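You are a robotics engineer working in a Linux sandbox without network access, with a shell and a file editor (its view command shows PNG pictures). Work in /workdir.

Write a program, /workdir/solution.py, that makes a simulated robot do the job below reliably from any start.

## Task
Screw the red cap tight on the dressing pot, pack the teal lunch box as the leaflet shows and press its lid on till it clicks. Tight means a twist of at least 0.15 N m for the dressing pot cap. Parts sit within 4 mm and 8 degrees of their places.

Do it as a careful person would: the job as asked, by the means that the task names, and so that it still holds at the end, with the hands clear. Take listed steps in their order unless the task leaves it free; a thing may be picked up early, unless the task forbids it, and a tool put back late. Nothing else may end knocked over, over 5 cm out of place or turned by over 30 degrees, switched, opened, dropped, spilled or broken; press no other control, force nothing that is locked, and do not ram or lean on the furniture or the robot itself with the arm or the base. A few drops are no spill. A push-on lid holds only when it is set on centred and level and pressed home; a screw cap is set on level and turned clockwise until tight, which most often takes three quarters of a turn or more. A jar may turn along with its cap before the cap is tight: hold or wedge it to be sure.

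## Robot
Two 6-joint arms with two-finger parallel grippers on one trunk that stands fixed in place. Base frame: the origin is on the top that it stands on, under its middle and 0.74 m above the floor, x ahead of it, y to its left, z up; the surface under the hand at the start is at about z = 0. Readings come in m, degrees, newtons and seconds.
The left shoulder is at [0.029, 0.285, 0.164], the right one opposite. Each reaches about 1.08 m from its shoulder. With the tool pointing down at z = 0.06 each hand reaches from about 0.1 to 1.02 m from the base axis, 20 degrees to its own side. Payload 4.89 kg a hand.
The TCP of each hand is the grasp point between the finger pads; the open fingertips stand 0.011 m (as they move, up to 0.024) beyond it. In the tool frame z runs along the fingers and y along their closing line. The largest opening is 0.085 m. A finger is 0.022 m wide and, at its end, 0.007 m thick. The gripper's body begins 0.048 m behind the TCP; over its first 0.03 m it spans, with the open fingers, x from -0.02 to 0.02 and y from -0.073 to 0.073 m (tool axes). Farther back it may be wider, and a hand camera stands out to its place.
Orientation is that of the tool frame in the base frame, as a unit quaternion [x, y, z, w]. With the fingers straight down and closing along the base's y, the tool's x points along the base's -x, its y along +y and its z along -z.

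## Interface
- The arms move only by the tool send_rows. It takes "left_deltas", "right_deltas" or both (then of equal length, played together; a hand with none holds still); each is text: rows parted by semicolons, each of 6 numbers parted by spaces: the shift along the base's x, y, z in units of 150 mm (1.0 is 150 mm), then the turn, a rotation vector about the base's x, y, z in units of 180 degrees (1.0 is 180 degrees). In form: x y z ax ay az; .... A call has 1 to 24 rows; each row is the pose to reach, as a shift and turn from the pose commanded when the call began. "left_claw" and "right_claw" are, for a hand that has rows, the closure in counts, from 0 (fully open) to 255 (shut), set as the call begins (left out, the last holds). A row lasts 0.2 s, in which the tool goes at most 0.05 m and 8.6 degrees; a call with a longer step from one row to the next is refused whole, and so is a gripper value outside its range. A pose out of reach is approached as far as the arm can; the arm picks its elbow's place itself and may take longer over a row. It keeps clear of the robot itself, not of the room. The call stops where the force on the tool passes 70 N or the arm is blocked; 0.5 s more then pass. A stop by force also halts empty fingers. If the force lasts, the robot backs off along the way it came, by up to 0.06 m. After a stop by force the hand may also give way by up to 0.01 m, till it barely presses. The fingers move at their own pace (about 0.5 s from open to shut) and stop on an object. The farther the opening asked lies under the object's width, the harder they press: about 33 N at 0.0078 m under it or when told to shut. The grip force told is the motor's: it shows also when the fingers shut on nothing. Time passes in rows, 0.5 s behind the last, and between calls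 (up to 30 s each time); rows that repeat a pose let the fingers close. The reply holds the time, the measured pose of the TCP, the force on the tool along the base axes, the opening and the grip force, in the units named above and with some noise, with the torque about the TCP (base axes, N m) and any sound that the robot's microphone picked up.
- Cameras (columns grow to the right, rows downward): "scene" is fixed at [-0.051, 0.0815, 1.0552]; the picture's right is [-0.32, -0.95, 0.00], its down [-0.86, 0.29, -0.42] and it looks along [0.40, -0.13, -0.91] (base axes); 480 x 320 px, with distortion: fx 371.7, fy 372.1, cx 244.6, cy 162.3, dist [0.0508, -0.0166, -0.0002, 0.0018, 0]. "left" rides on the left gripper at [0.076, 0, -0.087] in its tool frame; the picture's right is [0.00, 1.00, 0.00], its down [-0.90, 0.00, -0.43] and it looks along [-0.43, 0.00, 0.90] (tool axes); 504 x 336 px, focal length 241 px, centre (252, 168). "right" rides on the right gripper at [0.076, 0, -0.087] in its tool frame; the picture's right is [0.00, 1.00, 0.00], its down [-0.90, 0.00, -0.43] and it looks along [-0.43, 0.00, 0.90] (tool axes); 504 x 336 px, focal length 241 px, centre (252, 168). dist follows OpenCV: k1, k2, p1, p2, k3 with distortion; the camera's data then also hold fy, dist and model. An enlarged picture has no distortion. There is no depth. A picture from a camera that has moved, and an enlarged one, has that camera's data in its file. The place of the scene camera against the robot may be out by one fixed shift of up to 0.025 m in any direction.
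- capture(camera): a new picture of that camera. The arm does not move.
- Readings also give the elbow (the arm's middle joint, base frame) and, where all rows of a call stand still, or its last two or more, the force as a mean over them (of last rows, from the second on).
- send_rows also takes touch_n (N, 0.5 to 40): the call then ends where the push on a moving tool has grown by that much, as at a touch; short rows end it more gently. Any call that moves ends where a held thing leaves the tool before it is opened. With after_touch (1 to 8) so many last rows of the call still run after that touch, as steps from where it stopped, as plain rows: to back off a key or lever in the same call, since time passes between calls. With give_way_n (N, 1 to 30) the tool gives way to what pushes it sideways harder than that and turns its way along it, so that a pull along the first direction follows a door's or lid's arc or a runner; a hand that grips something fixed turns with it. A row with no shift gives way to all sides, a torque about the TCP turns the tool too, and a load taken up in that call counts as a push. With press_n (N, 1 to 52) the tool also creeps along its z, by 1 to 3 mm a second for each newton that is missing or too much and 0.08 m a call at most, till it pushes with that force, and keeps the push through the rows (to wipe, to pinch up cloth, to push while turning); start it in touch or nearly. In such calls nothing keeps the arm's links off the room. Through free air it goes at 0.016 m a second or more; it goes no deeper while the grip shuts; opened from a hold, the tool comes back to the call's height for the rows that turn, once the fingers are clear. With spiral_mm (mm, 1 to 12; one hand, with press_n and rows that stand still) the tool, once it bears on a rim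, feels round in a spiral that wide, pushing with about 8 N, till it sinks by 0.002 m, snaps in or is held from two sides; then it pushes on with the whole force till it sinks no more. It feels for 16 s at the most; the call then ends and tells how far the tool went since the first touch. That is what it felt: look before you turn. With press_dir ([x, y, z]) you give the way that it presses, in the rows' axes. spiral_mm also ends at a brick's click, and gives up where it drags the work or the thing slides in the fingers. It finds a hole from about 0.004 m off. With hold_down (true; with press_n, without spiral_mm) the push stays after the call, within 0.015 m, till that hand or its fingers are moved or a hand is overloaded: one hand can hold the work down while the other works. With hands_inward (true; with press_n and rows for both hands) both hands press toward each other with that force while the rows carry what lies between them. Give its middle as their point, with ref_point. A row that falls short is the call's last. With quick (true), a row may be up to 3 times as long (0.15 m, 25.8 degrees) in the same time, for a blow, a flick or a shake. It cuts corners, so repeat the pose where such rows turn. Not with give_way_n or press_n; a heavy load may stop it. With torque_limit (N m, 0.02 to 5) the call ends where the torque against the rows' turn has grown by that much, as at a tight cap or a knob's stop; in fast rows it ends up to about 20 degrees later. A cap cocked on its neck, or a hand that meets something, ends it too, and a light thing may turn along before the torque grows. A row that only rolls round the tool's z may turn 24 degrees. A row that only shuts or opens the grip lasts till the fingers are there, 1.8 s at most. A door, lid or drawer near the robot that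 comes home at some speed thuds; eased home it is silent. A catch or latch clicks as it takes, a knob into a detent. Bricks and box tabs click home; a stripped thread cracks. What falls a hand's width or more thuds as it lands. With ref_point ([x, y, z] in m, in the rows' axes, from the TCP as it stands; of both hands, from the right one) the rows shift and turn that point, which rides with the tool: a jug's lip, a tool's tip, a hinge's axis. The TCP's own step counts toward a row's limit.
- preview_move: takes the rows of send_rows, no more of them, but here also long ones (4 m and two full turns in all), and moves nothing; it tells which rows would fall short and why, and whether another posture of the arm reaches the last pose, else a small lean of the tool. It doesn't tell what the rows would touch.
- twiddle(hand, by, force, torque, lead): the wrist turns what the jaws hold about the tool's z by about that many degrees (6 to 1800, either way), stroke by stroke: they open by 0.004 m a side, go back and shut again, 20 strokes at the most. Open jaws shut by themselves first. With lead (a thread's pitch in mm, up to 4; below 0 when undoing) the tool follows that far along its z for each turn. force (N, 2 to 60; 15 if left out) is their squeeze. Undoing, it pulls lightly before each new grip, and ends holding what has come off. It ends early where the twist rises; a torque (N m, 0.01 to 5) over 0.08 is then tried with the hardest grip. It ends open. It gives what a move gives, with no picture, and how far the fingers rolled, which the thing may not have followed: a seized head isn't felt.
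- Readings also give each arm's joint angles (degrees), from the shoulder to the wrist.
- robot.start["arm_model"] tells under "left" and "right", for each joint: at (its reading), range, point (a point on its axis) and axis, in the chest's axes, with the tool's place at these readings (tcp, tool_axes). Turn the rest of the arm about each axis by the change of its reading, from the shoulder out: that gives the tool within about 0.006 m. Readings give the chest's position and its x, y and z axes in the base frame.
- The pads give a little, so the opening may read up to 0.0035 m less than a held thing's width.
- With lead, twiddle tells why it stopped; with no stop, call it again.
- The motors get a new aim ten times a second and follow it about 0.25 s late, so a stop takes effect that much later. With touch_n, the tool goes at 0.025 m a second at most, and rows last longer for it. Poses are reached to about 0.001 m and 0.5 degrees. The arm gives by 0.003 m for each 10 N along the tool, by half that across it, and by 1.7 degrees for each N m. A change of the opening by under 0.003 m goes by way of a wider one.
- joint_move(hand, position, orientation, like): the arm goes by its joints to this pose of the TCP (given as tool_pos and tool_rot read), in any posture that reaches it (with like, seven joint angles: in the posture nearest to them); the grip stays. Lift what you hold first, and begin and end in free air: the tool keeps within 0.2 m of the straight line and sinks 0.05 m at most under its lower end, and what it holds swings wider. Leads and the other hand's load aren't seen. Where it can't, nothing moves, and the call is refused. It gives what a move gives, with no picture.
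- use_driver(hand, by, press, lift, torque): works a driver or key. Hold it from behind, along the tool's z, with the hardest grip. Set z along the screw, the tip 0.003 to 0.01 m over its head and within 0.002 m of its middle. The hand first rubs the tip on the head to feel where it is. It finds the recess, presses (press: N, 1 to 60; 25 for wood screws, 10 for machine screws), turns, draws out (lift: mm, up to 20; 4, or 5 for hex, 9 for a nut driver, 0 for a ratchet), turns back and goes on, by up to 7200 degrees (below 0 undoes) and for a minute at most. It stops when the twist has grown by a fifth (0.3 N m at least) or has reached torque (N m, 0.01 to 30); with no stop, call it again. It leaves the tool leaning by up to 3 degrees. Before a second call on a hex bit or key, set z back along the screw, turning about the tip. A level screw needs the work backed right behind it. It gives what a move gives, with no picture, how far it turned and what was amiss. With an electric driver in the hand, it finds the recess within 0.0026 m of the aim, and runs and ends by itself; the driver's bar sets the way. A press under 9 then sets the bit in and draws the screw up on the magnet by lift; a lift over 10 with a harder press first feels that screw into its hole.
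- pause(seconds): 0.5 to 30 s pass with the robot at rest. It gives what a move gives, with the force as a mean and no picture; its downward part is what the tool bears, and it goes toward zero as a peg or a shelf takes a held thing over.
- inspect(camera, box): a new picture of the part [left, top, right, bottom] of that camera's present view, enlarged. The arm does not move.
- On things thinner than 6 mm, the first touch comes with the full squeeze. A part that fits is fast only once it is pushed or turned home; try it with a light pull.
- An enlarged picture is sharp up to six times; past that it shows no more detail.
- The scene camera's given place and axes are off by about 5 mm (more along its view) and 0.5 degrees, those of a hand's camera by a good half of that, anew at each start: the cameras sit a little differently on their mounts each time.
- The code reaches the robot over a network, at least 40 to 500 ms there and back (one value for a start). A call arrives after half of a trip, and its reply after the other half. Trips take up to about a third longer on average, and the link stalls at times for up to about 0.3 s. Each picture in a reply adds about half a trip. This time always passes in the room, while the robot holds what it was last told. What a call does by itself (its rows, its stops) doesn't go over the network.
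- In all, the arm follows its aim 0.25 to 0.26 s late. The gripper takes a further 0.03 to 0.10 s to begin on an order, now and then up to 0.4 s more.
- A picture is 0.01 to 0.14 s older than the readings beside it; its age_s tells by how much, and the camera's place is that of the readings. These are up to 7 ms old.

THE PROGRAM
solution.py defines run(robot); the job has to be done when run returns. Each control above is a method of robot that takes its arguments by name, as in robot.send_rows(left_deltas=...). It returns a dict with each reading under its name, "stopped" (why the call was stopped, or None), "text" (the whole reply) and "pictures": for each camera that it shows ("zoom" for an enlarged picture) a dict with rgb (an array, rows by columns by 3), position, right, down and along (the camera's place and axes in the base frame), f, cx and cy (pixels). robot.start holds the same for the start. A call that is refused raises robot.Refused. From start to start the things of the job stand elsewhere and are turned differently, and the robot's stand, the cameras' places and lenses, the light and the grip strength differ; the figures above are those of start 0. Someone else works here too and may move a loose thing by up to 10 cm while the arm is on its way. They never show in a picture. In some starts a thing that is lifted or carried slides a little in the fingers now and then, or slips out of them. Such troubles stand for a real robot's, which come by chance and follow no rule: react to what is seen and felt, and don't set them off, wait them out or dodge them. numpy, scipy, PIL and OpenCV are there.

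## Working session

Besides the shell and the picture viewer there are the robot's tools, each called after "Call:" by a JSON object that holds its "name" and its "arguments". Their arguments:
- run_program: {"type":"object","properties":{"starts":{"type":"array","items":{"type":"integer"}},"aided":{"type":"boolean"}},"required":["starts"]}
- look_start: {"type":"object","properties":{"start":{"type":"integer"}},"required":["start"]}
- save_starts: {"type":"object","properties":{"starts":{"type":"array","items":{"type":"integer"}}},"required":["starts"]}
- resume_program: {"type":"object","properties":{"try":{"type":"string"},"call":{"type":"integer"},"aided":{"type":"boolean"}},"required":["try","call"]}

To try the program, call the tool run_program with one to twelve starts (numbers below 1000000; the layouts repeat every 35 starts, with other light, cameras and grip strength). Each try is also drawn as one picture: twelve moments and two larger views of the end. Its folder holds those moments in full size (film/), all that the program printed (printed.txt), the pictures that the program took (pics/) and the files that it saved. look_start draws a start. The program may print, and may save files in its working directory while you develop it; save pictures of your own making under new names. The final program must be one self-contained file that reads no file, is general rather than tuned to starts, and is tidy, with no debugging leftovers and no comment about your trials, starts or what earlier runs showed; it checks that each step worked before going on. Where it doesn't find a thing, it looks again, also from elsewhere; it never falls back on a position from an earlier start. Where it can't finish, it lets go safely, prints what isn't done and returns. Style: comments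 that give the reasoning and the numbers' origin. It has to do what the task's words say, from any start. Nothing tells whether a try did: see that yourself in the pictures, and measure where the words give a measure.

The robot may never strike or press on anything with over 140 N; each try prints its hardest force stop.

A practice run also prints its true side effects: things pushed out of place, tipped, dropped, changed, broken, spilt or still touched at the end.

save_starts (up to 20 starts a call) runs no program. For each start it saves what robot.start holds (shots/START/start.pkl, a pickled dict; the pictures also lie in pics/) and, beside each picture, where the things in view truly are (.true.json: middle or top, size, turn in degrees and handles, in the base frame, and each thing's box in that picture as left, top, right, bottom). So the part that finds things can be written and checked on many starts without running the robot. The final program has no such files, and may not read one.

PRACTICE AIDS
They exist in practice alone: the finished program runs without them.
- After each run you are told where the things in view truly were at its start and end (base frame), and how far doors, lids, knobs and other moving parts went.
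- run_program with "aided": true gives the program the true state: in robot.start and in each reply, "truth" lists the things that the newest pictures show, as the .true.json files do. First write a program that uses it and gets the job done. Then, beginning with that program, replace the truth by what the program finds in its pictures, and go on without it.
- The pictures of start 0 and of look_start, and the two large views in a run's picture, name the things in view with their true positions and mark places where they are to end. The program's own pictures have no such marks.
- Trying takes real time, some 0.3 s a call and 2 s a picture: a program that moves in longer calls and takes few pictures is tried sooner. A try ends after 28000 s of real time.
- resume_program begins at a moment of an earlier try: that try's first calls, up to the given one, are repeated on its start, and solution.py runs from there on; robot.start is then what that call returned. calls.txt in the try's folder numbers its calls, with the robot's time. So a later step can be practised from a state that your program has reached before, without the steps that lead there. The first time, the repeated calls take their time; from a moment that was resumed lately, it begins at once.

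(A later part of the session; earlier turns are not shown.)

```bash
cd /workdir && sed -n 1,420p final.py
```

```text
"""Cap the dressing pot, pack the teal lunch box as its leaflet shows and click the lid on.

The hand cameras do all the seeing.  Each part is found by its colour, and its pose is measured
by fitting the outline of its known shape to enlarged pictures.  The cells of the box leave about
1 mm of play, so a part is measured once more in the fingers, right over the box, before it goes in.

Where there is a choice of hand, grasp or viewpoint, each option gets a cost and the cheapest
clear one is taken.  The weights of these costs only rank options; none of them decides what is safe.

Lengths are in metres, angles in degrees and forces in newtons.  A pose is a 4 x 4 matrix, in the
base frame unless said otherwise.
"""
import itertools
import re
from collections import namedtuple
from contextlib import suppress

import cv2
import numpy as np
from scipy import ndimage
from scipy.spatial.transform import Rotation

X, Y, Z = np.eye(3)


class Trouble(Exception):
    """A step did not work; the caller looks again and tries anew."""


class NoWay(Trouble):
    """A hand could not get to where it was sent; another pose may do."""


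# ---------------------------------------------------------------------------------------------
# Poses

def shift(vector):
    pose = np.eye(4)
    pose[:3, 3] = vector
    return pose


def turn(rotation_vector):
    pose = np.eye(4)
    pose[:3, :3] = cv2.Rodrigues(np.radians(np.asarray(rotation_vector, float)))[0]
    return pose


def inverse(pose):
    return np.linalg.inv(pose)


def apply(pose, points):
    return np.asarray(points) @ pose[:3, :3].T + pose[:3, 3]


def unit(vector):
    return vector / (np.linalg.norm(vector, axis=-1, keepdims=True) + 1e-12)


def turn_between(start, end):
    """The rotation vector, about the base's axes, that takes one pose's axes to the other's."""
    return Rotation.from_matrix(end[:3, :3] @ start[:3, :3].T).as_rotvec(degrees=True)


def gap(start, end):
    """How far two poses lie apart: (distance, angle)."""
    return np.linalg.norm(end[:3, 3] - start[:3, 3]), np.linalg.norm(turn_between(start, end))


def angle_between(a, b):
    return np.degrees(np.arccos(np.clip(unit(a) @ unit(b), -1, 1)))


def tilt_of(pose):
    return angle_between(pose[:3, 2], Z)


def yaw_of(pose):
    return np.degrees(np.arctan2(pose[1, 0], pose[0, 0]))


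def blend(start, end, share):
    """The pose at a share of the straight way from start to end."""
    pose = turn(turn_between(start, end) * share) @ start
    pose[:3, 3] = start[:3, 3] + (end[:3, 3] - start[:3, 3]) * share
    return pose


def pointing_down(point, yaw, lean=0.0):
    """A tool pose, fingers down.  At yaw 0 they close along y, with the camera on the -x side;
    a lean above 0 swings the gripper's body away from the camera's side."""
    return shift(point) @ turn(Z * yaw) @ turn(Y * (180 + lean))


# ---------------------------------------------------------------------------------------------
# The things on the table.  Each has its origin in the middle of its underside, z up and x along
# its length.  The sizes were measured in calibrated pictures from many sides.

WALL = 0.003        # the thickness of the walls and dividers


def rounded_block(length, width, bottom, top, corner, bevel=0.001, middle=0.0):
    """Points on a block with round corners and edges; a cylinder if the corners meet."""
    points = []
    steps = 13 if 2 * corner > 0.9 * width else 5
    for quarter, (sx, sy) in enumerate(((1, 1), (-1, 1), (-1, -1), (1, -1))):
        for around, up in itertools.product(np.radians(np.linspace(0, 90, steps) + 90 * quarter),
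                                            np.radians([0, 45, 90])):
            radius, rise = corner - bevel + bevel * np.cos(up), bevel * (np.sin(up) - 1)
            x = middle + sx * (length / 2 - corner) + radius * np.cos(around)
            y = sy * (width / 2 - corner) + radius * np.sin(around)
            points += [[x, y, top + rise], [x, y, bottom - rise]]
    return np.array(points)


def cylinder(diameter, bottom, top):
    return rounded_block(diameter, diameter, bottom, top, diameter / 2, 0.0012)


def rim(length, width, height, corner):
    """The four straight stretches of a tub's rim, as (start, end)."""
    x, y = (length - WALL) / 2, (width - WALL) / 2
    return [line for side in (-1, 1) for line in ([[corner - x, side * y, height], [x - corner, side * y, height]],
                                                  [[side * x, corner - y, height], [side * x, y - corner, height]])]


def ring(diameter, height):
    """A round rim, as short straight stretches."""
    points = [apply(turn(Z * angle), [(diameter - WALL) / 2, 0, height]) for angle in range(0, 361, 15)]
    return list(zip(points, points[1:]))


# A way to hold a part: its width there, how high the fingertips stand, the places along the tool's
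# x to choose from, and the tool's yaw.  All count with the part resting as a rotation vector says.
Pinch = namedtuple('Pinch', 'width tips slides yaw rest', defaults=[(0,), 0, 0 * Z])


class Part:
    """A rigid thing as the cameras see it and the fingers take it.

    pieces: (colour, points) of convex pieces whose outline shows against other colours.
    ridges: (start, end) of the tops of thin walls, which show as bright lines.
    turns: in how many turns about z it looks the same; 0 for a round thing.
    trusted_above: lower down, the outline is lost in the table's mirror image.
    pattern: its look from above at pattern_height, as rectangles (weight, length, width, x of
    the middle) laid over each other.  Its colour fills those of positive weight, not the others.
    base: about how high above the table its underside usually lies.
    marked: 1 if its top has a mouth or a print and its underside is blank, -1 for the reverse.
    sides: if it can topple, the rotation vectors to the sides from which it can be stood up again.
    slants: rotation vectors at which it can be let go, and falls flat by itself.
    blocks: (low corner, high corner) of what the hands must keep off.
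    pinches: it is packed by the first; the others serve to move it out of an awkward place.
    """

    def __init__(self, name, size, colour, pieces=(), ridges=(), turns=2, trusted_above=-1.0, pattern=None,
                 pattern_height=None, base=0.004, marked=0, sides=(), slants=(), blocks=None, pinches=()):
        self.name, self.size, self.colour = name, np.array(size), colour
        self.pieces, self.ridges = list(pieces), np.array(ridges, float)
        self.turns, self.trusted_above = turns, trusted_above
        self.pattern = pattern or [(-1, size[0] + 0.03, size[1] + 0.03, 0), (1, size[0], size[1], 0)]
        self.pattern_height, self.base = size[2] / 2 if pattern_height is None else pattern_height, base
        self.marked, self.sides, self.pinches = marked, sides, pinches
        self.rests = (0 * Z, *sides, *slants)
        self.middle, self.radius = Z * size[2] / 2, np.linalg.norm(size) / 2
        self.corners = np.array(list(itertools.product((-0.5, 0.5), (-0.5, 0.5), (0, 1)))) * self.size
        self.hull = np.vstack([points for _, points in self.pieces]) if self.pieces else self.corners
        self.blocks = np.array(blocks or [(self.corners[0], self.corners[-1])])
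        radius = min(min(size) / 2, 0.012)
        axes = [np.linspace(-half, half, int(np.ceil(half / 0.016)) + 1) for half in self.size / 2 - radius]
        self.balls = np.array([[*(centre + self.middle), radius] for centre in itertools.product(*axes)])

    def resting(self, rest):
        """The part's pose when it is turned by a rotation vector and lies on the origin."""
        pose = turn(rest) @ shift(-self.middle)
        return shift(-Z * apply(pose, self.hull)[:, 2].min()) @ pose

    def around(self, pose, margin=0.006):
        """The corners of a block that holds the part with a margin."""
        return apply(pose, self.corners + np.sign(self.corners - self.middle) * margin)


def wall(start, end, top):
    """A wall of the box along a line (x, y), as a block."""
    return np.append(np.minimum(start, end) - WALL / 2, 0), np.append(np.maximum(start, end) + WALL / 2, top)


def walls_round(middle, length, width, top):
    corners = np.array([[-1, -1], [1, -1], [1, 1], [-1, 1]]) * [length - WALL, width - WALL] / 2 + middle
    return [wall(start, end, top) for start, end in zip(corners, np.roll(corners, 1, 0))]


# Its ridges are the long divider, the cross divider, and the fork's two rests and two end stops.
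# Its blocks are the outer walls, the three dividers and the kerbs round the ice brick's seat.
BOX = Part('lunch box', (0.200, 0.135, 0.066), 'teal', [('teal', rounded_block(0.200, 0.135, 0.004, 0.066, 0.006))],
           ridges=[[[-0.09, 0.03725, 0.054], [0.09, 0.03725, 0.054]], [[0.0345, -0.045, 0.036], [0.0345, 0.02, 0.036]]]
           + [[[side * x, 0.042, z], [side * x, 0.061, z]]
              for side in (-1, 1) for x, z in ((0.053, 0.046), (0.0765, 0.056))],
           turns=1, trusted_above=0.06, pattern_height=0.066, base=0,
           pattern=[(-1, 0.224, 0.159, 0), (1, 0.200, 0.135, 0), (0, 0.186, 0.121, 0)],
           blocks=walls_round([0, 0], 0.200, 0.135, 0.066) + walls_round([-0.032, -0.0145], 0.118, 0.063, 0.012)
           + [wall([-0.098, 0.03725], [0.098, 0.03725], 0.054), wall([0.0345, -0.066], [0.0345, 0.036], 0.036),
              wall([0.0345, -0.0145], [0.098, -0.0145], 0.036)])
ICE = Part('ice brick', (0.110, 0.055, 0.016), 'blue',
           [('blue', rounded_block(0.111, 0.0554, 0, 0.016, 0.004, 0.0035))], marked=1, sides=[Y * 90],
           pinches=[Pinch(0.055, 0.006, (0, -0.012, 0.012))]
           + [Pinch(width, tips, (0, -0.02, 0.02, -0.04, 0.04), rest=rest) for width, tips, rest in
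              ((0.055, 0.004, 0 * Z), (0.055, 0.004, Y * 180), (0.016, 0.025, X * 90), (0.016, 0.025, -X * 90))])
# Cream hardly shows against the white board, so the salad tub is known by its rim and divider.
# It is wider than the fingers open, and is carried by that divider.
SALAD = Part('salad tub', (0.127, 0.097, 0.040), 'bright',
             ridges=rim(0.127, 0.097, 0.040, 0.006) + [[[0, -0.041, 0.040], [0, 0.041, 0.040]]],
             pattern=[(1, 0.129, 0.099, 0)] + [(weight, 0.056 - inset, 0.088 - inset, x) for x in (-0.031, 0.031)
                                               for weight, inset in ((-1, 0), (0, 0.016))],
             pattern_height=0.040, base=0.006,
             pinches=[Pinch(0.004, 0.025, yaw=90), Pinch(0.004, 0.03, (-0.02, 0.02), 90)])
POT = Part('dressing pot', (0.042, 0.042, 0.056), 'yellow',
           [('yellow', cylinder(0.042, 0, 0.0475)), ('yellow', cylinder(0.037, 0.040, 0.056))], turns=0,
           ridges=ring(0.038, 0.056), sides=[Y * 90], pinches=[Pinch(0.042, 0.022)])
CAP = Part('cap', (0.044, 0.044, 0.014), 'red', [('red', cylinder(0.0444, 0, 0.014))], turns=0,
           marked=-1, sides=[Y * 90], pinches=[Pinch(0.044, 0.003), Pinch(0.044, 0.003, rest=Y * 180)])
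CAP_SEAT = 0.047        # height of the tight cap's lower edge on the pot
# Dropped, the capped pot may come to stand on its cap, and then shows little but yellow.
CAPPED_POT = Part('capped dressing pot', (0.044, 0.044, CAP_SEAT + 0.014), 'red or yellow',
                  [('yellow', cylinder(0.042, 0, CAP_SEAT)), ('red', cylinder(0.0444, CAP_SEAT, CAP_SEAT + 0.014))],
                  turns=0, pattern_height=0.048, sides=[Y * 90],
                  pinches=[Pinch(0.044, CAP_SEAT + 0.003), Pinch(0.042, 0.018), Pinch(0.042, 0.018, rest=Y * 180)])
CHICKPEAS = Part('chickpea tub', (0.058, 0.046, 0.056), 'orange',
                 [('orange', np.vstack([rounded_block(0.0538, 0.0414, 0, 0.004, 0.005, 0.002),
                                        rounded_block(0.0584, 0.0462, 0.052, 0.057, 0.005, 0.002)]))],
                 ridges=rim(0.0586, 0.0464, 0.057, 0.004), marked=1, sides=[X * 90, Y * 90],
                 pinches=[Pinch(0.046, 0.046), Pinch(0.044, 0.022), Pinch(0.056, 0.022, yaw=90)])
# Dropped, the fork may stand on its edge; rolled by more than 21 degrees from there, it topples.
FORK = Part('fork', (0.145, 0.022, 0.008), 'green',
            [('green', rounded_block(0.104, 0.012, 0, 0.008, 0.001, middle=-0.0205)),
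             ('green', rounded_block(0.046, 0.0214, 0, 0.008, 0.001, middle=0.0495))], turns=1,
            pattern=[(-1, 0.165, 0.040, 0), (1, 0.145, 0.014, 0), (1, 0.046, 0.022, 0.0495)], base=0.016,
            slants=[X * 58, -X * 58],
            pinches=[Pinch(0.012, 0.0, (0, -0.01, 0.01))]
            + [Pinch(width, tips, np.arange(-0.06, 0.02, 0.01), rest=rest) for width, tips, rest in
               ((0.012, 0.002, 0 * Z), (0.008, 0.010, X * 90), (0.008, 0.010, -X * 90))])
LID_TOP = 0.014
LID = Part('lid', (0.208, 0.142, 0.036), 'teal',
           [('teal', rounded_block(0.208, 0.1428, 0, LID_TOP, 0.009, 0.0035)),
            ('handle', rounded_block(0.070, 0.0156, LID_TOP - 0.002, 0.0368, 0.0038, 0.0038))],
           pattern=[(-1, 0.232, 0.166, 0), (1, 0.208, 0.142, 0), (-12, 0.070, 0.016, 0)],
           pattern_height=0.016, base=0.008,
           blocks=[([-0.104, -0.071, 0], [0.104, 0.071, LID_TOP]), ([-0.035, -0.008, 0], [0.035, 0.008, 0.036])],
           pinches=[Pinch(0.016, 0.017)])

# Two boards lie under the parts; on the white one the fork lies on rests twice as high.
BOARD_TOP = 0.008
GREY_BOARD = Part('grey board', (0.260, 0.240, BOARD_TOP), 'grey')
WHITE_BOARD = Part('white board', (0.260, 0.200, BOARD_TOP), 'grey')
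BOARDS = (GREY_BOARD, WHITE_BOARD)
# The leaflet stands across the far side and leans back; its origin is the middle of its foot.
LEAFLET = Part('leaflet', (0.006, 0.420, 0.320), 'grey', pattern_height=0.003, base=0,
               pattern=[(-1, 0.07, 0.49, 0), (1, 0.035, 0.425, 0.0175)],
               blocks=[([-0.01, -0.22, 0], [0.05, 0.22, 0.33])])
LEAFLET_LEAN = 33

# The leaflet's steps in their order: each part's place in the box (x, y, z of its underside).
# The fork's tines point to +x.
PLACES = {ICE: (-0.032, -0.0145, 0.004), SALAD: (-0.032, -0.0144, 0.020), CAPPED_POT: (0.0666, 0.0114, 0.004),
          CHICKPEAS: (0.0665, -0.04025, 0.004), FORK: (0, 0.0516, 0.046), LID: (0, 0, 0.056)}
CONTENTS = [part for part in PLACES if part is not LID]
FLAT_PARTS = (ICE, FORK)


# ---------------------------------------------------------------------------------------------
# Seeing

PICTURE_SIZE = np.array([504, 336])
FOCAL_LENGTH = 240.9
# The stated place of a hand camera in the tool frame; its axes are right, down and along.
CAMERA = np.array([[0, -0.9027, -0.4303, 0.076], [1, 0, 0, 0], [0, -0.4303, 0.9027, -0.087], [0, 0, 0, 1]])
# A line of sight 12 degrees above the picture's middle passes well clear of the fingers.
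SIGHT = CAMERA[:3, :3] @ [0, -np.sin(np.radians(12)), np.cos(np.radians(12))]

# Each camera's colour cast is taken out by bringing the table's wood to this mix of red, green
# and blue.  Wood then has a hue of about 33 degrees and a saturation under 0.55.
WOOD = np.array([1.23, 1.0, 0.71], np.float32)
# colour: the least saturation at each of some hues.  Light from the wood pulls the hue of a shaded
# side toward the wood's own, and takes the saturation out of blue.
COLOURS = {'red': {-16: 0.42, 8: 0.42, 19: 0.64}, 'orange': {13: 0.58, 26: 0.58, 31: 0.63},
           'yellow': {32: 0.76, 37: 0.66, 46: 0.55, 68: 0.55}, 'green': {70: 0.33, 126: 0.33},
           'teal': {147: 0.24, 185: 0.24, 200: 0.30}, 'blue': {203: 0.30, 212: 0.22, 240: 0.18}}


def ramp(values, middle, width):
    return np.clip((values - middle) / width + 0.5, 0, 1)


def colour_share(rgb, colour):
    """From 0 to 1: how surely each pixel has the colour."""
    if ' or ' in colour:
        return np.max([colour_share(rgb, one) for one in colour.split(' or ')], 0)
    if colour == 'handle':
        return 1 - colour_share(rgb, 'teal')
    hue, saturation, value = np.moveaxis(cv2.cvtColor(rgb, cv2.COLOR_RGB2HSV), -1, 0)
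    if colour == 'bright':      # cream stands out most in blue; so would the box's walls, which do not count
        light = np.log(rgb[..., 2] + 10)
        return ramp((light - cv2.GaussianBlur(light, (0, 0), 6)) * (1 - colour_share(rgb, 'teal')), 0, 0.8)
    if colour == 'grey':        # here wood counts against it, and other colours may lie on top
        wood = ramp(14 - np.abs(hue - 32), 0, 4) * ramp(saturation, 0.31, 0.06)
        return (1 + ramp(-saturation, -0.28, 0.08) - wood) / 2
    hue, hues = (hue + 60) % 360 - 60, list(COLOURS[colour])
    least = np.interp(hue, hues, list(COLOURS[colour].values())).astype(np.float32)
    if colour == 'yellow':      # in bright light its red and green are cut off, and it turns pale
        least -= 0.45 * ramp(hue, 48, 8) * ramp(value, 170, 60)
    return ramp(np.minimum(hue - hues[0], hues[-1] - hue), 0, 4) * ramp(saturation, least, 0.14) * ramp(value, 16, 12)


def wood_balance(rgb):
    """Gains for a camera, from a picture whose middle shows mostly table."""
    rgb = rgb[:, 110:-110].astype(np.float32)
    hue, saturation, value = np.moveaxis(cv2.cvtColor(rgb, cv2.COLOR_RGB2HSV), -1, 0)
    wood = rgb[(hue > 10) & (hue < 60) & (saturation > 0.25) & (value > 50) & (value < 250)]
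    if len(wood) < 1000:
        raise Trouble('the table is not in view')
    return WOOD / np.median(wood / wood[:, 1:2], axis=0)


class View:
    """A picture of a hand camera, with the camera's pose and what may have been in its way."""

    def __init__(self, hand, picture=None):
        self.hand = hand
        self.stated = hand.pose @ CAMERA
        self.focal, self.centre = FOCAL_LENGTH, PICTURE_SIZE / 2
        if picture is None:
            return
        # The picture's axes have more digits than the tool's reading, but its position is a
        # millimetre or two off, while the tool's is true.
        self.stated[:3, :3] = np.array([picture['right'], picture['down'], picture['along']]).T
        self.stated[:3, 3] = hand.pose[:3, 3] - (self.stated @ inverse(CAMERA))[:3, :3] @ -CAMERA[:3, 3]
        self.focal, self.centre = picture['f'], np.array([picture['cx'], picture['cy']]) - 0.5
        if hand.gains is None:
            hand.gains = wood_balance(picture['rgb'])
        self.rgb = cv2.GaussianBlur(picture['rgb'].astype(np.float32), (0, 0), 0.6) * hand.gains
        self.rgb = self.rgb.clip(0, 255 * hand.gains.min())      # what was cut off stays white
        links = np.vstack([MAST] + [arm_foot_balls(h.side) for h in (hand, hand.other)]
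                          + [h.balls(h.pose[None], bare=True)[0] for h in (hand, hand.other)])
        self.links = links[np.linalg.norm(links[:, :3] - self.stated[:3, 3], axis=1) > links[:, 3] + 0.02]
        self.things = {part: pose for part, pose in hand.cell.table.poses.items() if part not in BOARDS}
        self.things.update({h.load: h.pose @ h.load_pose for h in (hand, hand.other) if h.load})

    @property
    def camera(self):
        return self.stated @ self.hand.mount

    def project(self, points):
        local = apply(inverse(self.camera), points)
        return local[..., :2] / np.maximum(local[..., 2:], 1e-3) * self.focal + self.centre

    def pixel_size(self, points):
        return apply(inverse(self.camera), points)[..., 2] / self.focal

    def shows(self, points, border=3):
        """Whether points lie in the picture and not behind a part of the robot."""
        pixels = self.project(points)
        inside = ((pixels > border) & (pixels < PICTURE_SIZE - 1 - border)).all(-1)
        rays, links = points[inside] - self.camera[:3, 3], self.links[:, :3] - self.camera[:3, 3]
        length = np.linalg.norm(rays, axis=1, keepdims=True)
        along = np.clip((rays / length) @ links.T, 0, length)
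        squares = (links ** 2).sum(1) - 2 * along * ((rays / length) @ links.T) + along ** 2
        inside[inside] = (squares > (self.links[:, 3] + 0.0015) ** 2).all(1)
        return inside

    def crosses(self, things, points, reach=1.0, margin=0.0):
        """Whether the lines of sight to points, lengthened by a factor, pass through known things."""
        crossed = np.zeros(len(points), bool)
        for part in things:
            to_part = inverse(self.things[part])
            eye = apply(to_part, self.camera[:3, 3])
            bounds = ((part.blocks + [[-margin], [margin]])[:, :, None] - eye) / (apply(to_part, points) - eye + 1e-12)
            enter, leave = bounds.min(1).max(-1), bounds.max(1).min(-1)
            crossed |= ((enter < leave) & (enter < reach) & (leave > 0)).any(0)
        return crossed

    def sample(self, pixels, image=None):
        pixels = pixels.clip(-10, 1000).astype(np.float32)
        return cv2.remap(self.rgb if image is None else image, pixels[..., 0], pixels[..., 1],
                         cv2.INTER_LINEAR, borderMode=cv2.BORDER_REPLICATE)


def outline_points(view, part, pose):
    """For each piece: its colour, points on its outline (part frame) and the outward directions."""
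    hulls = []
    for _, points in part.pieces:
        pixels = view.project(apply(pose, points))
        order = cv2.convexHull(pixels.astype(np.float32), returnPoints=False)[:, 0]
        hulls.append((points[order], pixels[order]))
    for (colour, _), (points, pixels) in zip(part.pieces, hulls):
        sides = np.roll(pixels, -1, 0) - pixels
        ends = np.append(0, np.cumsum(np.linalg.norm(sides, axis=1)))
        spots = np.linspace(0, ends[-1], int(np.clip(ends[-1] / 4, 16, 120)), endpoint=False)
        side = np.searchsorted(ends, spots, side='right') - 1
        share = ((spots - ends[side]) / np.diff(ends)[side])[:, None]
        spots = points[side] * (1 - share) + np.roll(points, -1, 0)[side] * share
        outward = unit(sides[side][:, ::-1] * [1, -1])
        keep = spots[:, 2] > part.trusted_above
        for (other_colour, _), (_, other) in zip(part.pieces, hulls):
            if other is not pixels and colour != 'handle' and other_colour != 'handle':
                keep &= [cv2.pointPolygonTest(other.astype(np.float32), tuple(pixel), True) < -1
                         for pixel in view.project(apply(pose, spots))]
        yield colour, spots[keep], outward[keep]


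def find_steps(view, colour, pixels, outward, size, reach, any_edge):
    """Along each outward line, where the colour ends: (offset in pixels, whether it was found).
    Glare and deep shade wipe colours out; with any_edge, a sharp change of any kind then counts."""
    glint = int(np.clip(0.005 / size, 3, 16))       # samples, of half a pixel, in 2.5 mm
    count = 2 * int(np.ceil(reach))
    offsets = np.arange(-count - 8 - glint, count + 9 + glint) / 2
    lines = view.sample(pixels[:, None] + offsets[:, None] * outward[:, None])
    shares = colour_share(lines, colour)
    if colour != 'handle':
        # A rounded edge glints white; a thin bright line right beyond the colour belongs to it.
        light = np.log(lines[..., 2] + 10)
```

Call:
{"name": "run_program", "arguments": {"starts": [362,363,364,365,366,367,368,369,370,371,372,373], "aided": false}}

```text
start 362: the program ran to its end; ended at 604 s after 417 calls; force stops 0; side effects: none; picture: runs/047_start362/film.png
truly, at the start (base frame, m): teal lunch box middle [0.384, -0.048, 0.033], turned 98.0 degrees; ice brick middle [0.229, 0.176, 0.016], turned 179.0 degrees; salad tub middle [0.406, 0.171, 0.028], turned 83.0 degrees; chickpea tub middle [0.191, -0.021, 0.028], turned -133.0 degrees; dressing pot middle [0.358, -0.477, 0.028], turned -178.0 degrees; dressing pot cap middle [0.231, -0.361, 0.015], turned -67.0 degrees; lunch box lid middle [0.396, -0.315, 0.026], turned -90.0 degrees; lunch box leaflet middle [0.62, -0.053, 0.133], turned -89.0 degrees; grey lunch box board middle [0.356, -0.315, 0.004], turned -90.0 degrees; white lunch box board middle [0.349, 0.203, 0.008], turned -95.0 degrees
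truly, at the end (base frame, m): teal lunch box middle [0.386, -0.049, 0.033], turned 98.0 degrees; salad tub middle [0.405, -0.078, 0.04], turned 99.0 degrees; chickpea tub middle [0.417, 0.023, 0.032], turned -82.0 degrees; dressing pot middle [0.365, 0.016, 0.032], turned -167.0 degrees; lunch fork middle [0.334, -0.056, 0.05], turned 98.0 degrees; dressing pot cap middle [0.365, 0.016, 0.058], turned 148.0 degrees; lunch box lid middle [0.386, -0.049, 0.074], turned -82.0 degrees; lunch box leaflet middle [0.62, -0.053, 0.133], turned -89.0 degrees; white lunch box board middle [0.349, 0.203, 0.008], turned -95.0 degrees; grey lunch box board middle [0.356, -0.315, 0.004], turned -90.0 degrees
Setback: the cap slipped out of the fingers.
Setback: the lid slipped out of the fingers.
The lunch box is packed and shut.

start 363: the program ran to its end; ended at 597 s after 415 calls; force stops 0; side effects: none; picture: runs/047_start363/film.png
truly, at the start (base frame, m): teal lunch box middle [0.345, 0.026, 0.033], turned -88.0 degrees; ice brick middle [0.346, 0.2, 0.016], turned 6.0 degrees; salad tub middle [0.367, 0.335, 0.028], turned -60.0 degrees; chickpea tub middle [0.231, -0.273, 0.036], turned 1.0 degrees; lunch fork middle [0.255, 0.282, 0.02], turned -94.0 degrees; dressing pot cap middle [0.254, -0.39, 0.014], turned -178.0 degrees; lunch box lid middle [0.396, -0.265, 0.026], turned -90.0 degrees; lunch box leaflet middle [0.605, -0.059, 0.133], turned -89.0 degrees; grey lunch box board middle [0.356, -0.265, 0.004], turned -90.0 degrees; white lunch box board middle [0.278, 0.28, 0.008], turned -94.0 degrees
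truly, at the end (base frame, m): teal lunch box middle [0.346, 0.026, 0.033], turned -88.0 degrees; salad tub middle [0.329, 0.057, 0.04], turned -88.0 degrees; chickpea tub middle [0.309, -0.04, 0.032], turned -88.0 degrees; lunch fork middle [0.397, 0.027, 0.05], turned -88.0 degrees; dressing pot cap middle [0.36, -0.04, 0.058], turned -34.0 degrees; lunch box lid middle [0.346, 0.026, 0.074], turned -88.0 degrees; lunch box leaflet middle [0.605, -0.059, 0.133], turned -89.0 degrees; grey lunch box board middle [0.356, -0.265, 0.004], turned -90.0 degrees; white lunch box board middle [0.278, 0.28, 0.008], turned -94.0 degrees
Setback: the fingers met something on their way to the cap.
The lunch box is packed and shut.

start 364: the program ran to its end; ended at 938 s after 618 calls; force stops 0; side effects: none; picture: runs/047_start364/film.png
truly, at the start (base frame, m): teal lunch box middle [0.374, 0.11, 0.033], turned -73.0 degrees; ice brick middle [0.05, 0.212, 0.008], turned -55.0 degrees; salad tub middle [0.464, 0.432, 0.028], turned 135.0 degrees; chickpea tub middle [0.204, 0.064, 0.028], turned -56.0 degrees; dressing pot middle [0.157, -0.089, 0.028], turned 175.0 degrees; lunch fork middle [0.33, 0.366, 0.02], turned -84.0 degrees; dressing pot cap middle [0.169, -0.253, 0.007], turned 25.0 degrees; lunch box lid middle [0.404, -0.222, 0.026], turned -178.0 degrees; white lunch box board middle [0.354, 0.368, 0.008], turned -84.0 degrees; lunch box leaflet middle [0.618, 0.111, 0.133], turned -89.0 degrees; grey lunch box board middle [0.356, -0.165, 0.004], turned -90.0 degrees
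truly, at the end (base frame, m): teal lunch box middle [0.377, 0.109, 0.033], turned -73.0 degrees; salad tub middle [0.354, 0.136, 0.04], turned 107.0 degrees; chickpea tub middle [0.358, 0.034, 0.032], turned -73.0 degrees; dressing pot middle [0.407, 0.048, 0.032], turned -78.0 degrees; lunch fork middle [0.422, 0.124, 0.053], turned -72.0 degrees; dressing pot cap middle [0.407, 0.048, 0.058], turned 20.0 degrees; lunch box lid middle [0.404, -0.222, 0.026], turned -178.0 degrees; grey lunch box board middle [0.356, -0.165, 0.004], turned -90.0 degrees; lunch box leaflet middle [0.618, 0.111, 0.133], turned -89.0 degrees; white lunch box board middle [0.354, 0.368, 0.008], turned -84.0 degrees
Setback: the ice brick does not sit in its place.
Setback: the fork does not sit in its place.
Setback: the fork cannot be moved to where it is needed.
Setback: the fork cannot be moved to where it is needed.
Setback: the fork cannot be moved to where it is needed.
Setback: the fork does not sit in its place.
Setback: the fork cannot be moved to where it is needed.
Setback: the fork cannot be moved to where it is needed.
Setback: the fork does not sit in its place.
Setback: the fork cannot be moved to where it is needed.
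Setback: the fork cannot be moved to where it is needed.
Setback: the fork cannot be moved to where it is needed.
Setback: the fork cannot be moved to where it is needed.
Not done: pack the fork, check the packing, press the lid on.

start 365: the program ran to its end; ended at 912 s after 510 calls; force stops 0; side effects: none; picture: runs/047_start365/film.png
truly, at the start (base frame, m): teal lunch box middle [0.208, -0.101, 0.033], turned -3.0 degrees; ice brick middle [0.22, 0.241, 0.015], turned 26.0 degrees; salad tub middle [0.496, 0.209, 0.027], turned -120.0 degrees; chickpea tub middle [0.409, -0.09, 0.028], turned -105.0 degrees; dressing pot middle [0.334, -0.221, 0.032], turned 13.0 degrees; lunch fork middle [0.332, 0.15, 0.02], turned -90.0 degrees; dressing pot cap middle [0.143, -0.224, 0.007], turned 134.0 degrees; lunch box lid middle [0.407, -0.469, 0.026], turned 76.0 degrees; lunch box leaflet middle [0.606, -0.1, 0.133], turned -90.0 degrees; white lunch box board middle [0.356, 0.15, 0.008], turned -90.0 degrees; grey lunch box board middle [0.359, -0.361, 0.004], turned -89.0 degrees
truly, at the end (base frame, m): teal lunch box middle [0.207, -0.107, 0.033], turned -2.0 degrees; salad tub middle [0.174, -0.119, 0.04], turned 178.0 degrees; chickpea tub middle [0.273, -0.149, 0.032], turned -2.0 degrees; dressing pot middle [0.274, -0.098, 0.032], turned -58.0 degrees; lunch fork middle [0.21, -0.054, 0.05], turned -3.0 degrees; dressing pot cap middle [0.274, -0.098, 0.058], turned 95.0 degrees; lunch box lid middle [0.207, -0.107, 0.074], turned -2.0 degrees; white lunch box board middle [0.356, 0.15, 0.008], turned -90.0 degrees; grey lunch box board middle [0.359, -0.361, 0.004], turned -89.0 degrees; lunch box leaflet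 middle [0.606, -0.1, 0.133], turned -90.0 degrees
Setback: the lid has clicked, but is not seen to sit square on the box.
Setback: the lid has clicked, but is not seen to sit square on the box.
Setback: the lid has clicked, but is not seen to sit square on the box.
Setback: the lid has clicked, but is not seen to sit square on the box.
Setback: the lid has clicked, but is not seen to sit square on the box.
Setback: the lid has clicked, but is not seen to sit square on the box.
Setback: the lid has clicked, but is not seen to sit square on the box.
Setback: the lid has clicked, but is not seen to sit square on the box.
Setback: the lid has clicked, but is not seen to sit square on the box.
Setback: the lid has clicked, but is not seen to sit square on the box.
Setback: the lid has clicked, but is not seen to sit square on the box.
Setback: the lid has clicked, but is not seen to sit square on the box.
Not done: press the lid on.

start 366: the program ran to its end; ended at 778 s after 521 calls; force stops 0; side effects: none; picture: runs/047_start366/film.png
truly, at the start (base frame, m): teal lunch box middle [0.373, -0.055, 0.033], turned -109.0 degrees; ice brick middle [0.177, 0.103, 0.013], turned -125.0 degrees; salad tub middle [0.446, 0.305, 0.027], turned 94.0 degrees; chickpea tub middle [0.147, -0.081, 0.028], turned -18.0 degrees; dressing pot middle [0.235, -0.36, 0.036], turned -32.0 degrees; lunch fork middle [0.292, 0.239, 0.02], turned -80.0 degrees; dressing pot cap middle [0.406, -0.488, 0.007], turned 83.0 degrees; lunch box lid middle [0.396, -0.315, 0.026], turned -90.0 degrees; lunch box leaflet middle [0.61, -0.053, 0.133], turned -92.0 degrees; grey lunch box board middle [0.356, -0.315, 0.004], turned -90.0 degrees
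truly, at the end (base frame, m): teal lunch box middle [0.375, -0.055, 0.033], turned -108.0 degrees; salad tub middle [0.371, -0.018, 0.04], turned -108.0 degrees; lunch fork middle [0.424, -0.07, 0.05], turned -109.0 degrees; lunch box lid middle [0.375, -0.055, 0.074], turned 71.0 degrees; lunch box leaflet middle [0.61, -0.053, 0.133], turned -92.0 degrees; grey lunch box board middle [0.356, -0.315, 0.004], turned -90.0 degrees; white lunch box board middle [0.316, 0.243, 0.008], turned -80.0 degrees
Setback: the cap slipped out of the fingers.
Setback: the ice brick slipped out of the fingers.
The lunch box is packed and shut.

start 367: the program ran to its end; ended at 875 s after 586 calls; force stops 0; side effects: none; picture: runs/047_start367/film.png
truly, at the start (base frame, m): teal lunch box middle [0.375, 0.114, 0.033], turned 131.0 degrees; ice brick middle [0.132, 0.077, 0.008], turned -26.0 degrees; salad tub middle [0.391, 0.443, 0.028], turned -140.0 degrees; chickpea tub middle [0.197, -0.072, 0.033], turned 41.0 degrees; dressing pot middle [0.176, -0.164, 0.021], turned -84.0 degrees; lunch fork middle [0.286, 0.37, 0.02], turned -92.0 degrees; dressing pot cap middle [0.244, -0.326, 0.007], turned 99.0 degrees; lunch box lid middle [0.396, -0.147, 0.026], turned -87.0 degrees; lunch box leaflet middle [0.609, 0.123, 0.133], turned -90.0 degrees; grey lunch box board middle [0.356, -0.149, 0.004], turned -87.0 degrees; white lunch box board middle [0.31, 0.37, 0.008], turned -92.0 degrees
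truly, at the end (base frame, m): teal lunch box middle [0.378, 0.113, 0.033], turned 130.0 degrees; salad tub middle [0.409, 0.098, 0.04], turned 130.0 degrees; chickpea tub middle [0.366, 0.191, 0.032], turned 130.0 degrees; dressing pot middle [0.326, 0.157, 0.032], turned -120.0 degrees; lunch fork middle [0.338, 0.08, 0.05], turned 130.0 degrees; dressing pot cap middle [0.326, 0.157, 0.058], turned 136.0 degrees; lunch box lid middle [0.378, 0.113, 0.074], turned -50.0 degrees; grey lunch box board middle [0.356, -0.149, 0.004], turned -87.0 degrees; lunch box leaflet middle [0.609, 0.123, 0.133], turned -90.0 degrees; white lunch box board middle [0.31, 0.37, 0.008], turned -92.0 degrees
Setback: the ice brick slipped out of the fingers.
Setback: the salad tub slipped out of the fingers.
Setback: the salad tub slipped out of the fingers.
Setback: the fingers shut to 0 mm instead of 16 mm.
The lunch box is packed and shut.

start 368: the program ran to its end; ended at 677 s after 400 calls; force stops 0; side effects: none; picture: runs/047_start368/film.png
truly, at the start (base frame, m): teal lunch box middle [0.219, 0.091, 0.033], turned 162.0 degrees; ice brick middle [0.227, 0.431, 0.016], turned -116.0 degrees; salad tub middle [0.415, 0.417, 0.028], turned 173.0 degrees; chickpea tub middle [0.244, -0.183, 0.036], turned 175.0 degrees; dressing pot middle [0.129, -0.257, 0.028], turned -64.0 degrees; lunch fork middle [0.311, 0.359, 0.02], turned -98.0 degrees; dressing pot cap middle [0.412, -0.049, 0.015], turned 1.0 degrees; lunch box lid middle [0.382, -0.207, 0.026], turned 84.0 degrees; lunch box leaflet middle [0.621, 0.154, 0.133], turned -89.0 degrees; grey lunch box board middle [0.353, -0.164, 0.004], turned -87.0 degrees
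truly, at the end (base frame, m): teal lunch box middle [0.221, 0.093, 0.033], turned 162.0 degrees; salad tub middle [0.255, 0.095, 0.04], turned -18.0 degrees; chickpea tub middle [0.169, 0.152, 0.032], turned 162.0 degrees; dressing pot middle [0.154, 0.103, 0.032], turned -68.0 degrees; lunch fork middle [0.205, 0.044, 0.05], turned 162.0 degrees; dressing pot cap middle [0.154, 0.103, 0.058], turned -21.0 degrees; lunch box lid middle [0.221, 0.093, 0.074], turned -18.0 degrees; grey lunch box board middle [0.353, -0.164, 0.004], turned -87.0 degrees; white lunch box board middle [0.335, 0.356, 0.008], turned -98.0 degrees; lunch box leaflet middle [0.621, 0.154, 0.133], turned -89.0 degrees
Setback: the chickpea tub slipped out of the fingers.
The lunch box is packed and shut.

start 369: the program ran to its end; ended at 686 s after 409 calls; force stops 0; side effects: none; picture: runs/047_start369/film.png
truly, at the start (base frame, m): teal lunch box middle [0.189, 0.056, 0.033], turned 23.0 degrees; ice brick middle [0.042, 0.234, 0.008], turned -157.0 degrees; salad tub middle [0.378, 0.391, 0.028], turned 1.0 degrees; chickpea tub middle [0.164, -0.195, 0.034], turned -167.0 degrees; dressing pot middle [0.096, -0.111, 0.028], turned -75.0 degrees; lunch fork middle [0.285, 0.297, 0.02], turned -89.0 degrees; dressing pot cap middle [0.022, -0.255, 0.007], turned 36.0 degrees; lunch box lid middle [0.298, -0.359, 0.025], turned 22.0 degrees; lunch box leaflet middle [0.556, 0.05, 0.133], turned -90.0 degrees; grey lunch box board middle [0.306, -0.215, 0.004], turned -90.0 degrees; white lunch box board middle [0.309, 0.297, 0.008], turned -89.0 degrees
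truly, at the end (base frame, m): teal lunch box middle [0.189, 0.056, 0.033], turned 24.0 degrees; salad tub middle [0.167, 0.031, 0.04], turned 24.0 degrees; chickpea tub middle [0.266, 0.048, 0.032], turned -156.0 degrees; dressing pot middle [0.246, 0.094, 0.032], turned -147.0 degrees; lunch fork middle [0.169, 0.104, 0.05], turned 23.0 degrees; dressing pot cap middle [0.246, 0.094, 0.058], turned -120.0 degrees; lunch box lid middle [0.189, 0.056, 0.074], turned 24.0 degrees; white lunch box board middle [0.309, 0.297, 0.008], turned -89.0 degrees; lunch box leaflet middle [0.556, 0.05, 0.133], turned -90.0 degrees; grey lunch box board middle [0.306, -0.215, 0.004], turned -90.0 degrees
The lunch box is packed and shut.

start 370: the program ran to its end; ended at 670 s after 393 calls; force stops 0; side effects: none; picture: runs/047_start370/film.png
truly, at the start (base frame, m): teal lunch box middle [0.25, -0.032, 0.033], turned 87.0 degrees; ice brick middle [0.226, 0.177, 0.016], turned 43.0 degrees; salad tub middle [0.455, 0.349, 0.028], turned -173.0 degrees; chickpea tub middle [0.396, 0.031, 0.028], turned -164.0 degrees; dressing pot middle [0.442, -0.065, 0.028], turned -114.0 degrees; lunch fork middle [0.329, 0.248, 0.02], turned -86.0 degrees; dressing pot cap middle [0.228, -0.389, 0.015], turned -146.0 degrees; lunch box lid middle [0.394, -0.298, 0.026], turned -86.0 degrees; grey lunch box board middle [0.354, -0.301, 0.004], turned -86.0 degrees; lunch box leaflet middle [0.606, 0.0, 0.133], turned -90.0 degrees; white lunch box board middle [0.352, 0.25, 0.008], turned -86.0 degrees
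truly, at the end (base frame, m): teal lunch box middle [0.251, -0.032, 0.033], turned 87.0 degrees; salad tub middle [0.265, -0.065, 0.04], turned -92.0 degrees; chickpea tub middle [0.295, 0.032, 0.032], turned -93.0 degrees; dressing pot middle [0.243, 0.035, 0.032], turned -15.0 degrees; lunch fork middle [0.2, -0.029, 0.05], turned 87.0 degrees; dressing pot cap middle [0.243, 0.035, 0.058], turned -60.0 degrees; lunch box lid middle [0.251, -0.032, 0.074], turned 87.0 degrees; grey lunch box board middle [0.354, -0.301, 0.004], turned -86.0 degrees; lunch box leaflet middle [0.606, 0.0, 0.133], turned -90.0 degrees; white lunch box board middle [0.352, 0.25, 0.008], turned -86.0 degrees
The lunch box is packed and shut.

start 371: the program ran to its end; ended at 551 s after 383 calls; force stops 0; side effects: none; picture: runs/047_start371/film.png
truly, at the start (base frame, m): teal lunch box middle [0.377, -0.106, 0.033], turned -171.0 degrees; ice brick middle [0.223, 0.102, 0.016], turned -77.0 degrees; salad tub middle [0.417, 0.112, 0.028], turned -99.0 degrees; chickpea tub middle [0.263, -0.249, 0.036], turned 22.0 degrees; dressing pot middle [0.087, -0.116, 0.028], turned 140.0 degrees; lunch fork middle [0.324, 0.127, 0.02], turned -99.0 degrees; dressing pot cap middle [0.197, -0.092, 0.007], turned -179.0 degrees; lunch box lid middle [0.389, -0.433, 0.026], turned 97.0 degrees; lunch box leaflet middle [0.606, -0.1, 0.133], turned -90.0 degrees; white lunch box board middle [0.348, 0.123, 0.008], turned -99.0 degrees; grey lunch box board middle [0.356, -0.365, 0.004], turned -90.0 degrees
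truly, at the end (base frame, m): teal lunch box middle [0.378, -0.105, 0.033], turned -170.0 degrees; salad tub middle [0.409, -0.086, 0.04], turned 10.0 degrees; chickpea tub middle [0.308, -0.076, 0.032], turned -170.0 degrees; dressing pot middle [0.315, -0.127, 0.032], turned 104.0 degrees; lunch fork middle [0.387, -0.155, 0.05], turned -170.0 degrees; dressing pot cap middle [0.315, -0.127, 0.058], turned 174.0 degrees; lunch box lid middle [0.378, -0.105, 0.074], turned 10.0 degrees; lunch box leaflet middle [0.606, -0.1, 0.133], turned -90.0 degrees; white lunch box board middle [0.348, 0.123, 0.008], turned -99.0 degrees; grey lunch box board middle [0.356, -0.365, 0.004], turned -90.0 degrees
The lunch box is packed and shut.

start 372: the program ran to its end; ended at 754 s after 419 calls; force stops 0; side effects: none; picture: runs/047_start372/film.png
truly, at the start (base frame, m): teal lunch box middle [0.219, 0.016, 0.033], turned 81.0 degrees; ice brick middle [0.049, 0.168, 0.008], turned -92.0 degrees; salad tub middle [0.389, 0.057, 0.02], turned 14.0 degrees; chickpea tub middle [0.164, -0.181, 0.028], turned -21.0 degrees; dressing pot middle [0.228, -0.448, 0.028], turned -39.0 degrees; lunch fork middle [0.332, 0.25, 0.02], turned -90.0 degrees; dressing pot cap middle [0.237, -0.361, 0.015], turned 7.0 degrees; lunch box lid middle [0.4, -0.341, 0.025], turned -174.0 degrees; lunch box leaflet middle [0.62, -0.004, 0.133], turned -91.0 degrees; grey lunch box board middle [0.356, -0.265, 0.004], turned -90.0 degrees; white lunch box board middle [0.356, 0.25, 0.008], turned -90.0 degrees
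truly, at the end (base frame, m): teal lunch box middle [0.219, 0.018, 0.033], turned 82.0 degrees; salad tub middle [0.228, -0.016, 0.04], turned 82.0 degrees; chickpea tub middle [0.27, 0.079, 0.032], turned -98.0 degrees; dressing pot middle [0.217, 0.086, 0.032], turned -177.0 degrees; lunch fork middle [0.167, 0.026, 0.05], turned 82.0 degrees; dressing pot cap middle [0.217, 0.086, 0.058], turned 108.0 degrees; lunch box lid middle [0.219, 0.018, 0.074], turned -99.0 degrees; grey lunch box board middle [0.356, -0.265, 0.004], turned -90.0 degrees; lunch box leaflet middle [0.62, -0.004, 0.133], turned -91.0 degrees; white lunch box board middle [0.356, 0.25, 0.008], turned -90.0 degrees
The lunch box is packed and shut.

start 373: the program ran to its end; ended at 707 s after 462 calls; force stops 0; side effects: none; picture: runs/047_start373/film.png
truly, at the start (base frame, m): teal lunch box middle [0.364, -0.065, 0.033], turned 167.0 degrees; ice brick middle [0.217, 0.119, 0.016], turned 148.0 degrees; salad tub middle [0.432, 0.088, 0.028], turned 0.0 degrees; chickpea tub middle [0.147, -0.072, 0.028], turned 133.0 degrees; dressing pot middle [0.203, -0.16, 0.028], turned 13.0 degrees; lunch fork middle [0.314, 0.148, 0.02], turned -92.0 degrees; dressing pot cap middle [0.124, -0.199, 0.007], turned -18.0 degrees; lunch box lid middle [0.418, -0.465, 0.024], turned -1.0 degrees; lunch box leaflet middle [0.606, -0.1, 0.133], turned -90.0 degrees; white lunch box board middle [0.338, 0.147, 0.008], turned -92.0 degrees; grey lunch box board middle [0.356, -0.365, 0.004], turned -90.0 degrees
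truly, at the end (base frame, m): teal lunch box middle [0.365, -0.065, 0.033], turned 166.0 degrees; salad tub middle [0.399, -0.058, 0.04], turned 167.0 degrees; chickpea tub middle [0.31, -0.012, 0.032], turned 167.0 degrees; dressing pot middle [0.298, -0.06, 0.032], turned 178.0 degrees; lunch fork middle [0.353, -0.115, 0.05], turned 167.0 degrees; dressing pot cap middle [0.298, -0.06, 0.058], turned -170.0 degrees; lunch box lid middle [0.365, -0.065, 0.074], turned 166.0 degrees; grey lunch box board middle [0.356, -0.365, 0.004], turned -90.0 degrees; lunch box leaflet middle [0.606, -0.1, 0.133], turned -90.0 degrees; white lunch box board middle [0.338, 0.147, 0.008], turned -92.0 degrees
Setback: the pot has moved.
The lunch box is packed and shut.
```

```bash
cd /workdir && ls runs/047_start364 runs/047_start364/pics | head -30; ls runs/047_start364/pics | wc -l; sed -n 280,460p runs/047_start364/calls.txt | cut -c1-230
```

```text
runs/047_start364:
calls.txt
film
film.png
pics
printed.txt
solution.py

runs/047_start364/pics:
000_left.json
000_left.png
000_right.json
000_right.png
000_scene.json
000_scene.png
006_right.json
006_right.png
007_left.json
007_left.png
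011_right.json
011_right.png
012_left.json
012_left.png
015_right.json
015_right.png
016_zoom.json
016_zoom.png
020_zoom.json
020_zoom.png
022_zoom.json
524
280 447.7 s send_rows
281 447.9 s capture
282 448.1 s inspect
283 450.5 s send_rows
284 452.1 s send_rows
285 452.3 s inspect
286 453.2 s send_rows
287 455.9 s send_rows
288 457.4 s send_rows
289 459.1 s send_rows
290 462.6 s send_rows
291 465.9 s send_rows
292 468.9 s send_rows
293 469.1 s inspect
294 469.3 s capture
295 470.6 s send_rows
296 471.5 s send_rows
297 472.3 s send_rows
298 473.1 s send_rows
299 474.0 s send_rows
300 478.0 s send_rows
301 479.1 s send_rows
302 480.3 s send_rows
303 481.7 s send_rows
304 481.8 s capture
305 485.5 s send_rows
306 487.8 s send_rows
307 487.9 s inspect
308 490.2 s send_rows
309 490.4 s capture
310 490.6 s inspect
311 493.7 s send_rows
312 493.8 s capture
313 494.0 s inspect
314 496.2 s send_rows
315 499.3 s send_rows
316 502.3 s send_rows
317 502.4 s inspect
318 503.4 s send_rows
319 504.2 s send_rows
320 505.1 s send_rows
321 505.9 s send_rows
322 508.6 s send_rows
323 510.1 s send_rows
324 512.0 s send_rows
325 513.6 s send_rows
326 513.8 s inspect
327 514.2 s capture
328 515.6 s send_rows
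329 516.5 s send_rows
330 517.3 s send_rows
331 518.2 s send_rows
332 521.6 s send_rows
333 522.6 s send_rows
334 523.9 s send_rows
335 525.2 s send_rows
336 525.4 s capture
337 527.5 s send_rows
338 529.7 s send_rows
339 529.8 s inspect
340 532.9 s send_rows
341 533.0 s capture
342 533.4 s inspect
343 536.5 s send_rows
344 536.6 s capture
345 537.0 s inspect
346 540.0 s send_rows
347 543.7 s send_rows
348 547.3 s send_rows
349 550.0 s send_rows
350 550.1 s inspect
351 551.1 s send_rows
352 551.9 s send_rows
353 552.8 s send_rows
354 553.6 s send_rows
355 554.4 s send_rows
356 555.3 s send_rows
357 556.1 s send_rows
358 561.4 s send_rows
359 562.4 s send_rows
360 564.1 s send_rows
361 566.5 s send_rows
362 566.6 s capture
363 566.8 s capture
364 568.1 s send_rows
365 568.9 s send_rows
366 570.0 s send_rows
367 571.2 s send_rows
368 574.5 s send_rows
369 578.8 s send_rows
370 578.9 s inspect
371 582.9 s send_rows
372 583.1 s inspect
373 584.2 s send_rows
374 584.4 s capture
375 585.1 s inspect
376 586.9 s send_rows
377 587.0 s capture
378 587.6 s inspect
379 591.8 s send_rows
380 591.9 s capture
381 592.4 s inspect
382 595.5 s send_rows
383 595.6 s capture
384 596.1 s inspect
385 598.6 s send_rows
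386 598.7 s capture
387 599.4 s inspect
388 602.0 s send_rows
389 602.1 s capture
390 602.7 s inspect
391 608.9 s send_rows
392 609.0 s capture
393 609.5 s inspect
394 613.1 s send_rows
395 613.2 s capture
396 613.6 s inspect
397 615.3 s send_rows
398 615.4 s capture
399 616.3 s inspect
400 619.9 s send_rows
401 620.0 s capture
402 620.7 s inspect
403 624.9 s send_rows
404 625.0 s capture
405 625.7 s capture
406 629.4 s send_rows
407 631.9 s send_rows
408 632.0 s capture
409 632.6 s inspect
410 635.5 s send_rows
411 635.6 s capture
412 636.3 s inspect
413 639.4 s send_rows
414 639.5 s capture
415 640.0 s inspect
416 644.6 s send_rows
417 644.8 s capture
418 645.4 s inspect
419 649.1 s send_rows
420 649.2 s capture
421 649.8 s inspect
422 651.5 s send_rows
423 651.6 s capture
424 652.3 s inspect
425 655.3 s send_rows
426 655.5 s capture
427 656.0 s inspect
428 661.6 s send_rows
429 662.0 s capture
430 662.6 s inspect
431 666.2 s send_rows
432 666.4 s capture
433 666.9 s inspect
434 668.8 s send_rows
435 668.9 s capture
436 669.6 s inspect
437 671.8 s send_rows
438 672.0 s capture
439 672.5 s inspect
440 675.6 s send_rows
441 677.7 s send_rows
442 681.4 s send_rows
443 683.6 s send_rows
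444 684.9 s send_rows
445 690.2 s send_rows
446 691.0 s send_rows
447 692.3 s send_rows
448 696.3 s send_rows
449 698.4 s send_rows
450 698.5 s inspect
451 703.1 s send_rows
452 703.2 s capture
453 704.9 s send_rows
454 705.1 s capture
455 705.6 s inspect
456 708.2 s send_rows
457 708.3 s capture
458 708.8 s inspect
459 710.2 s send_rows
460 712.2 s send_rows
```

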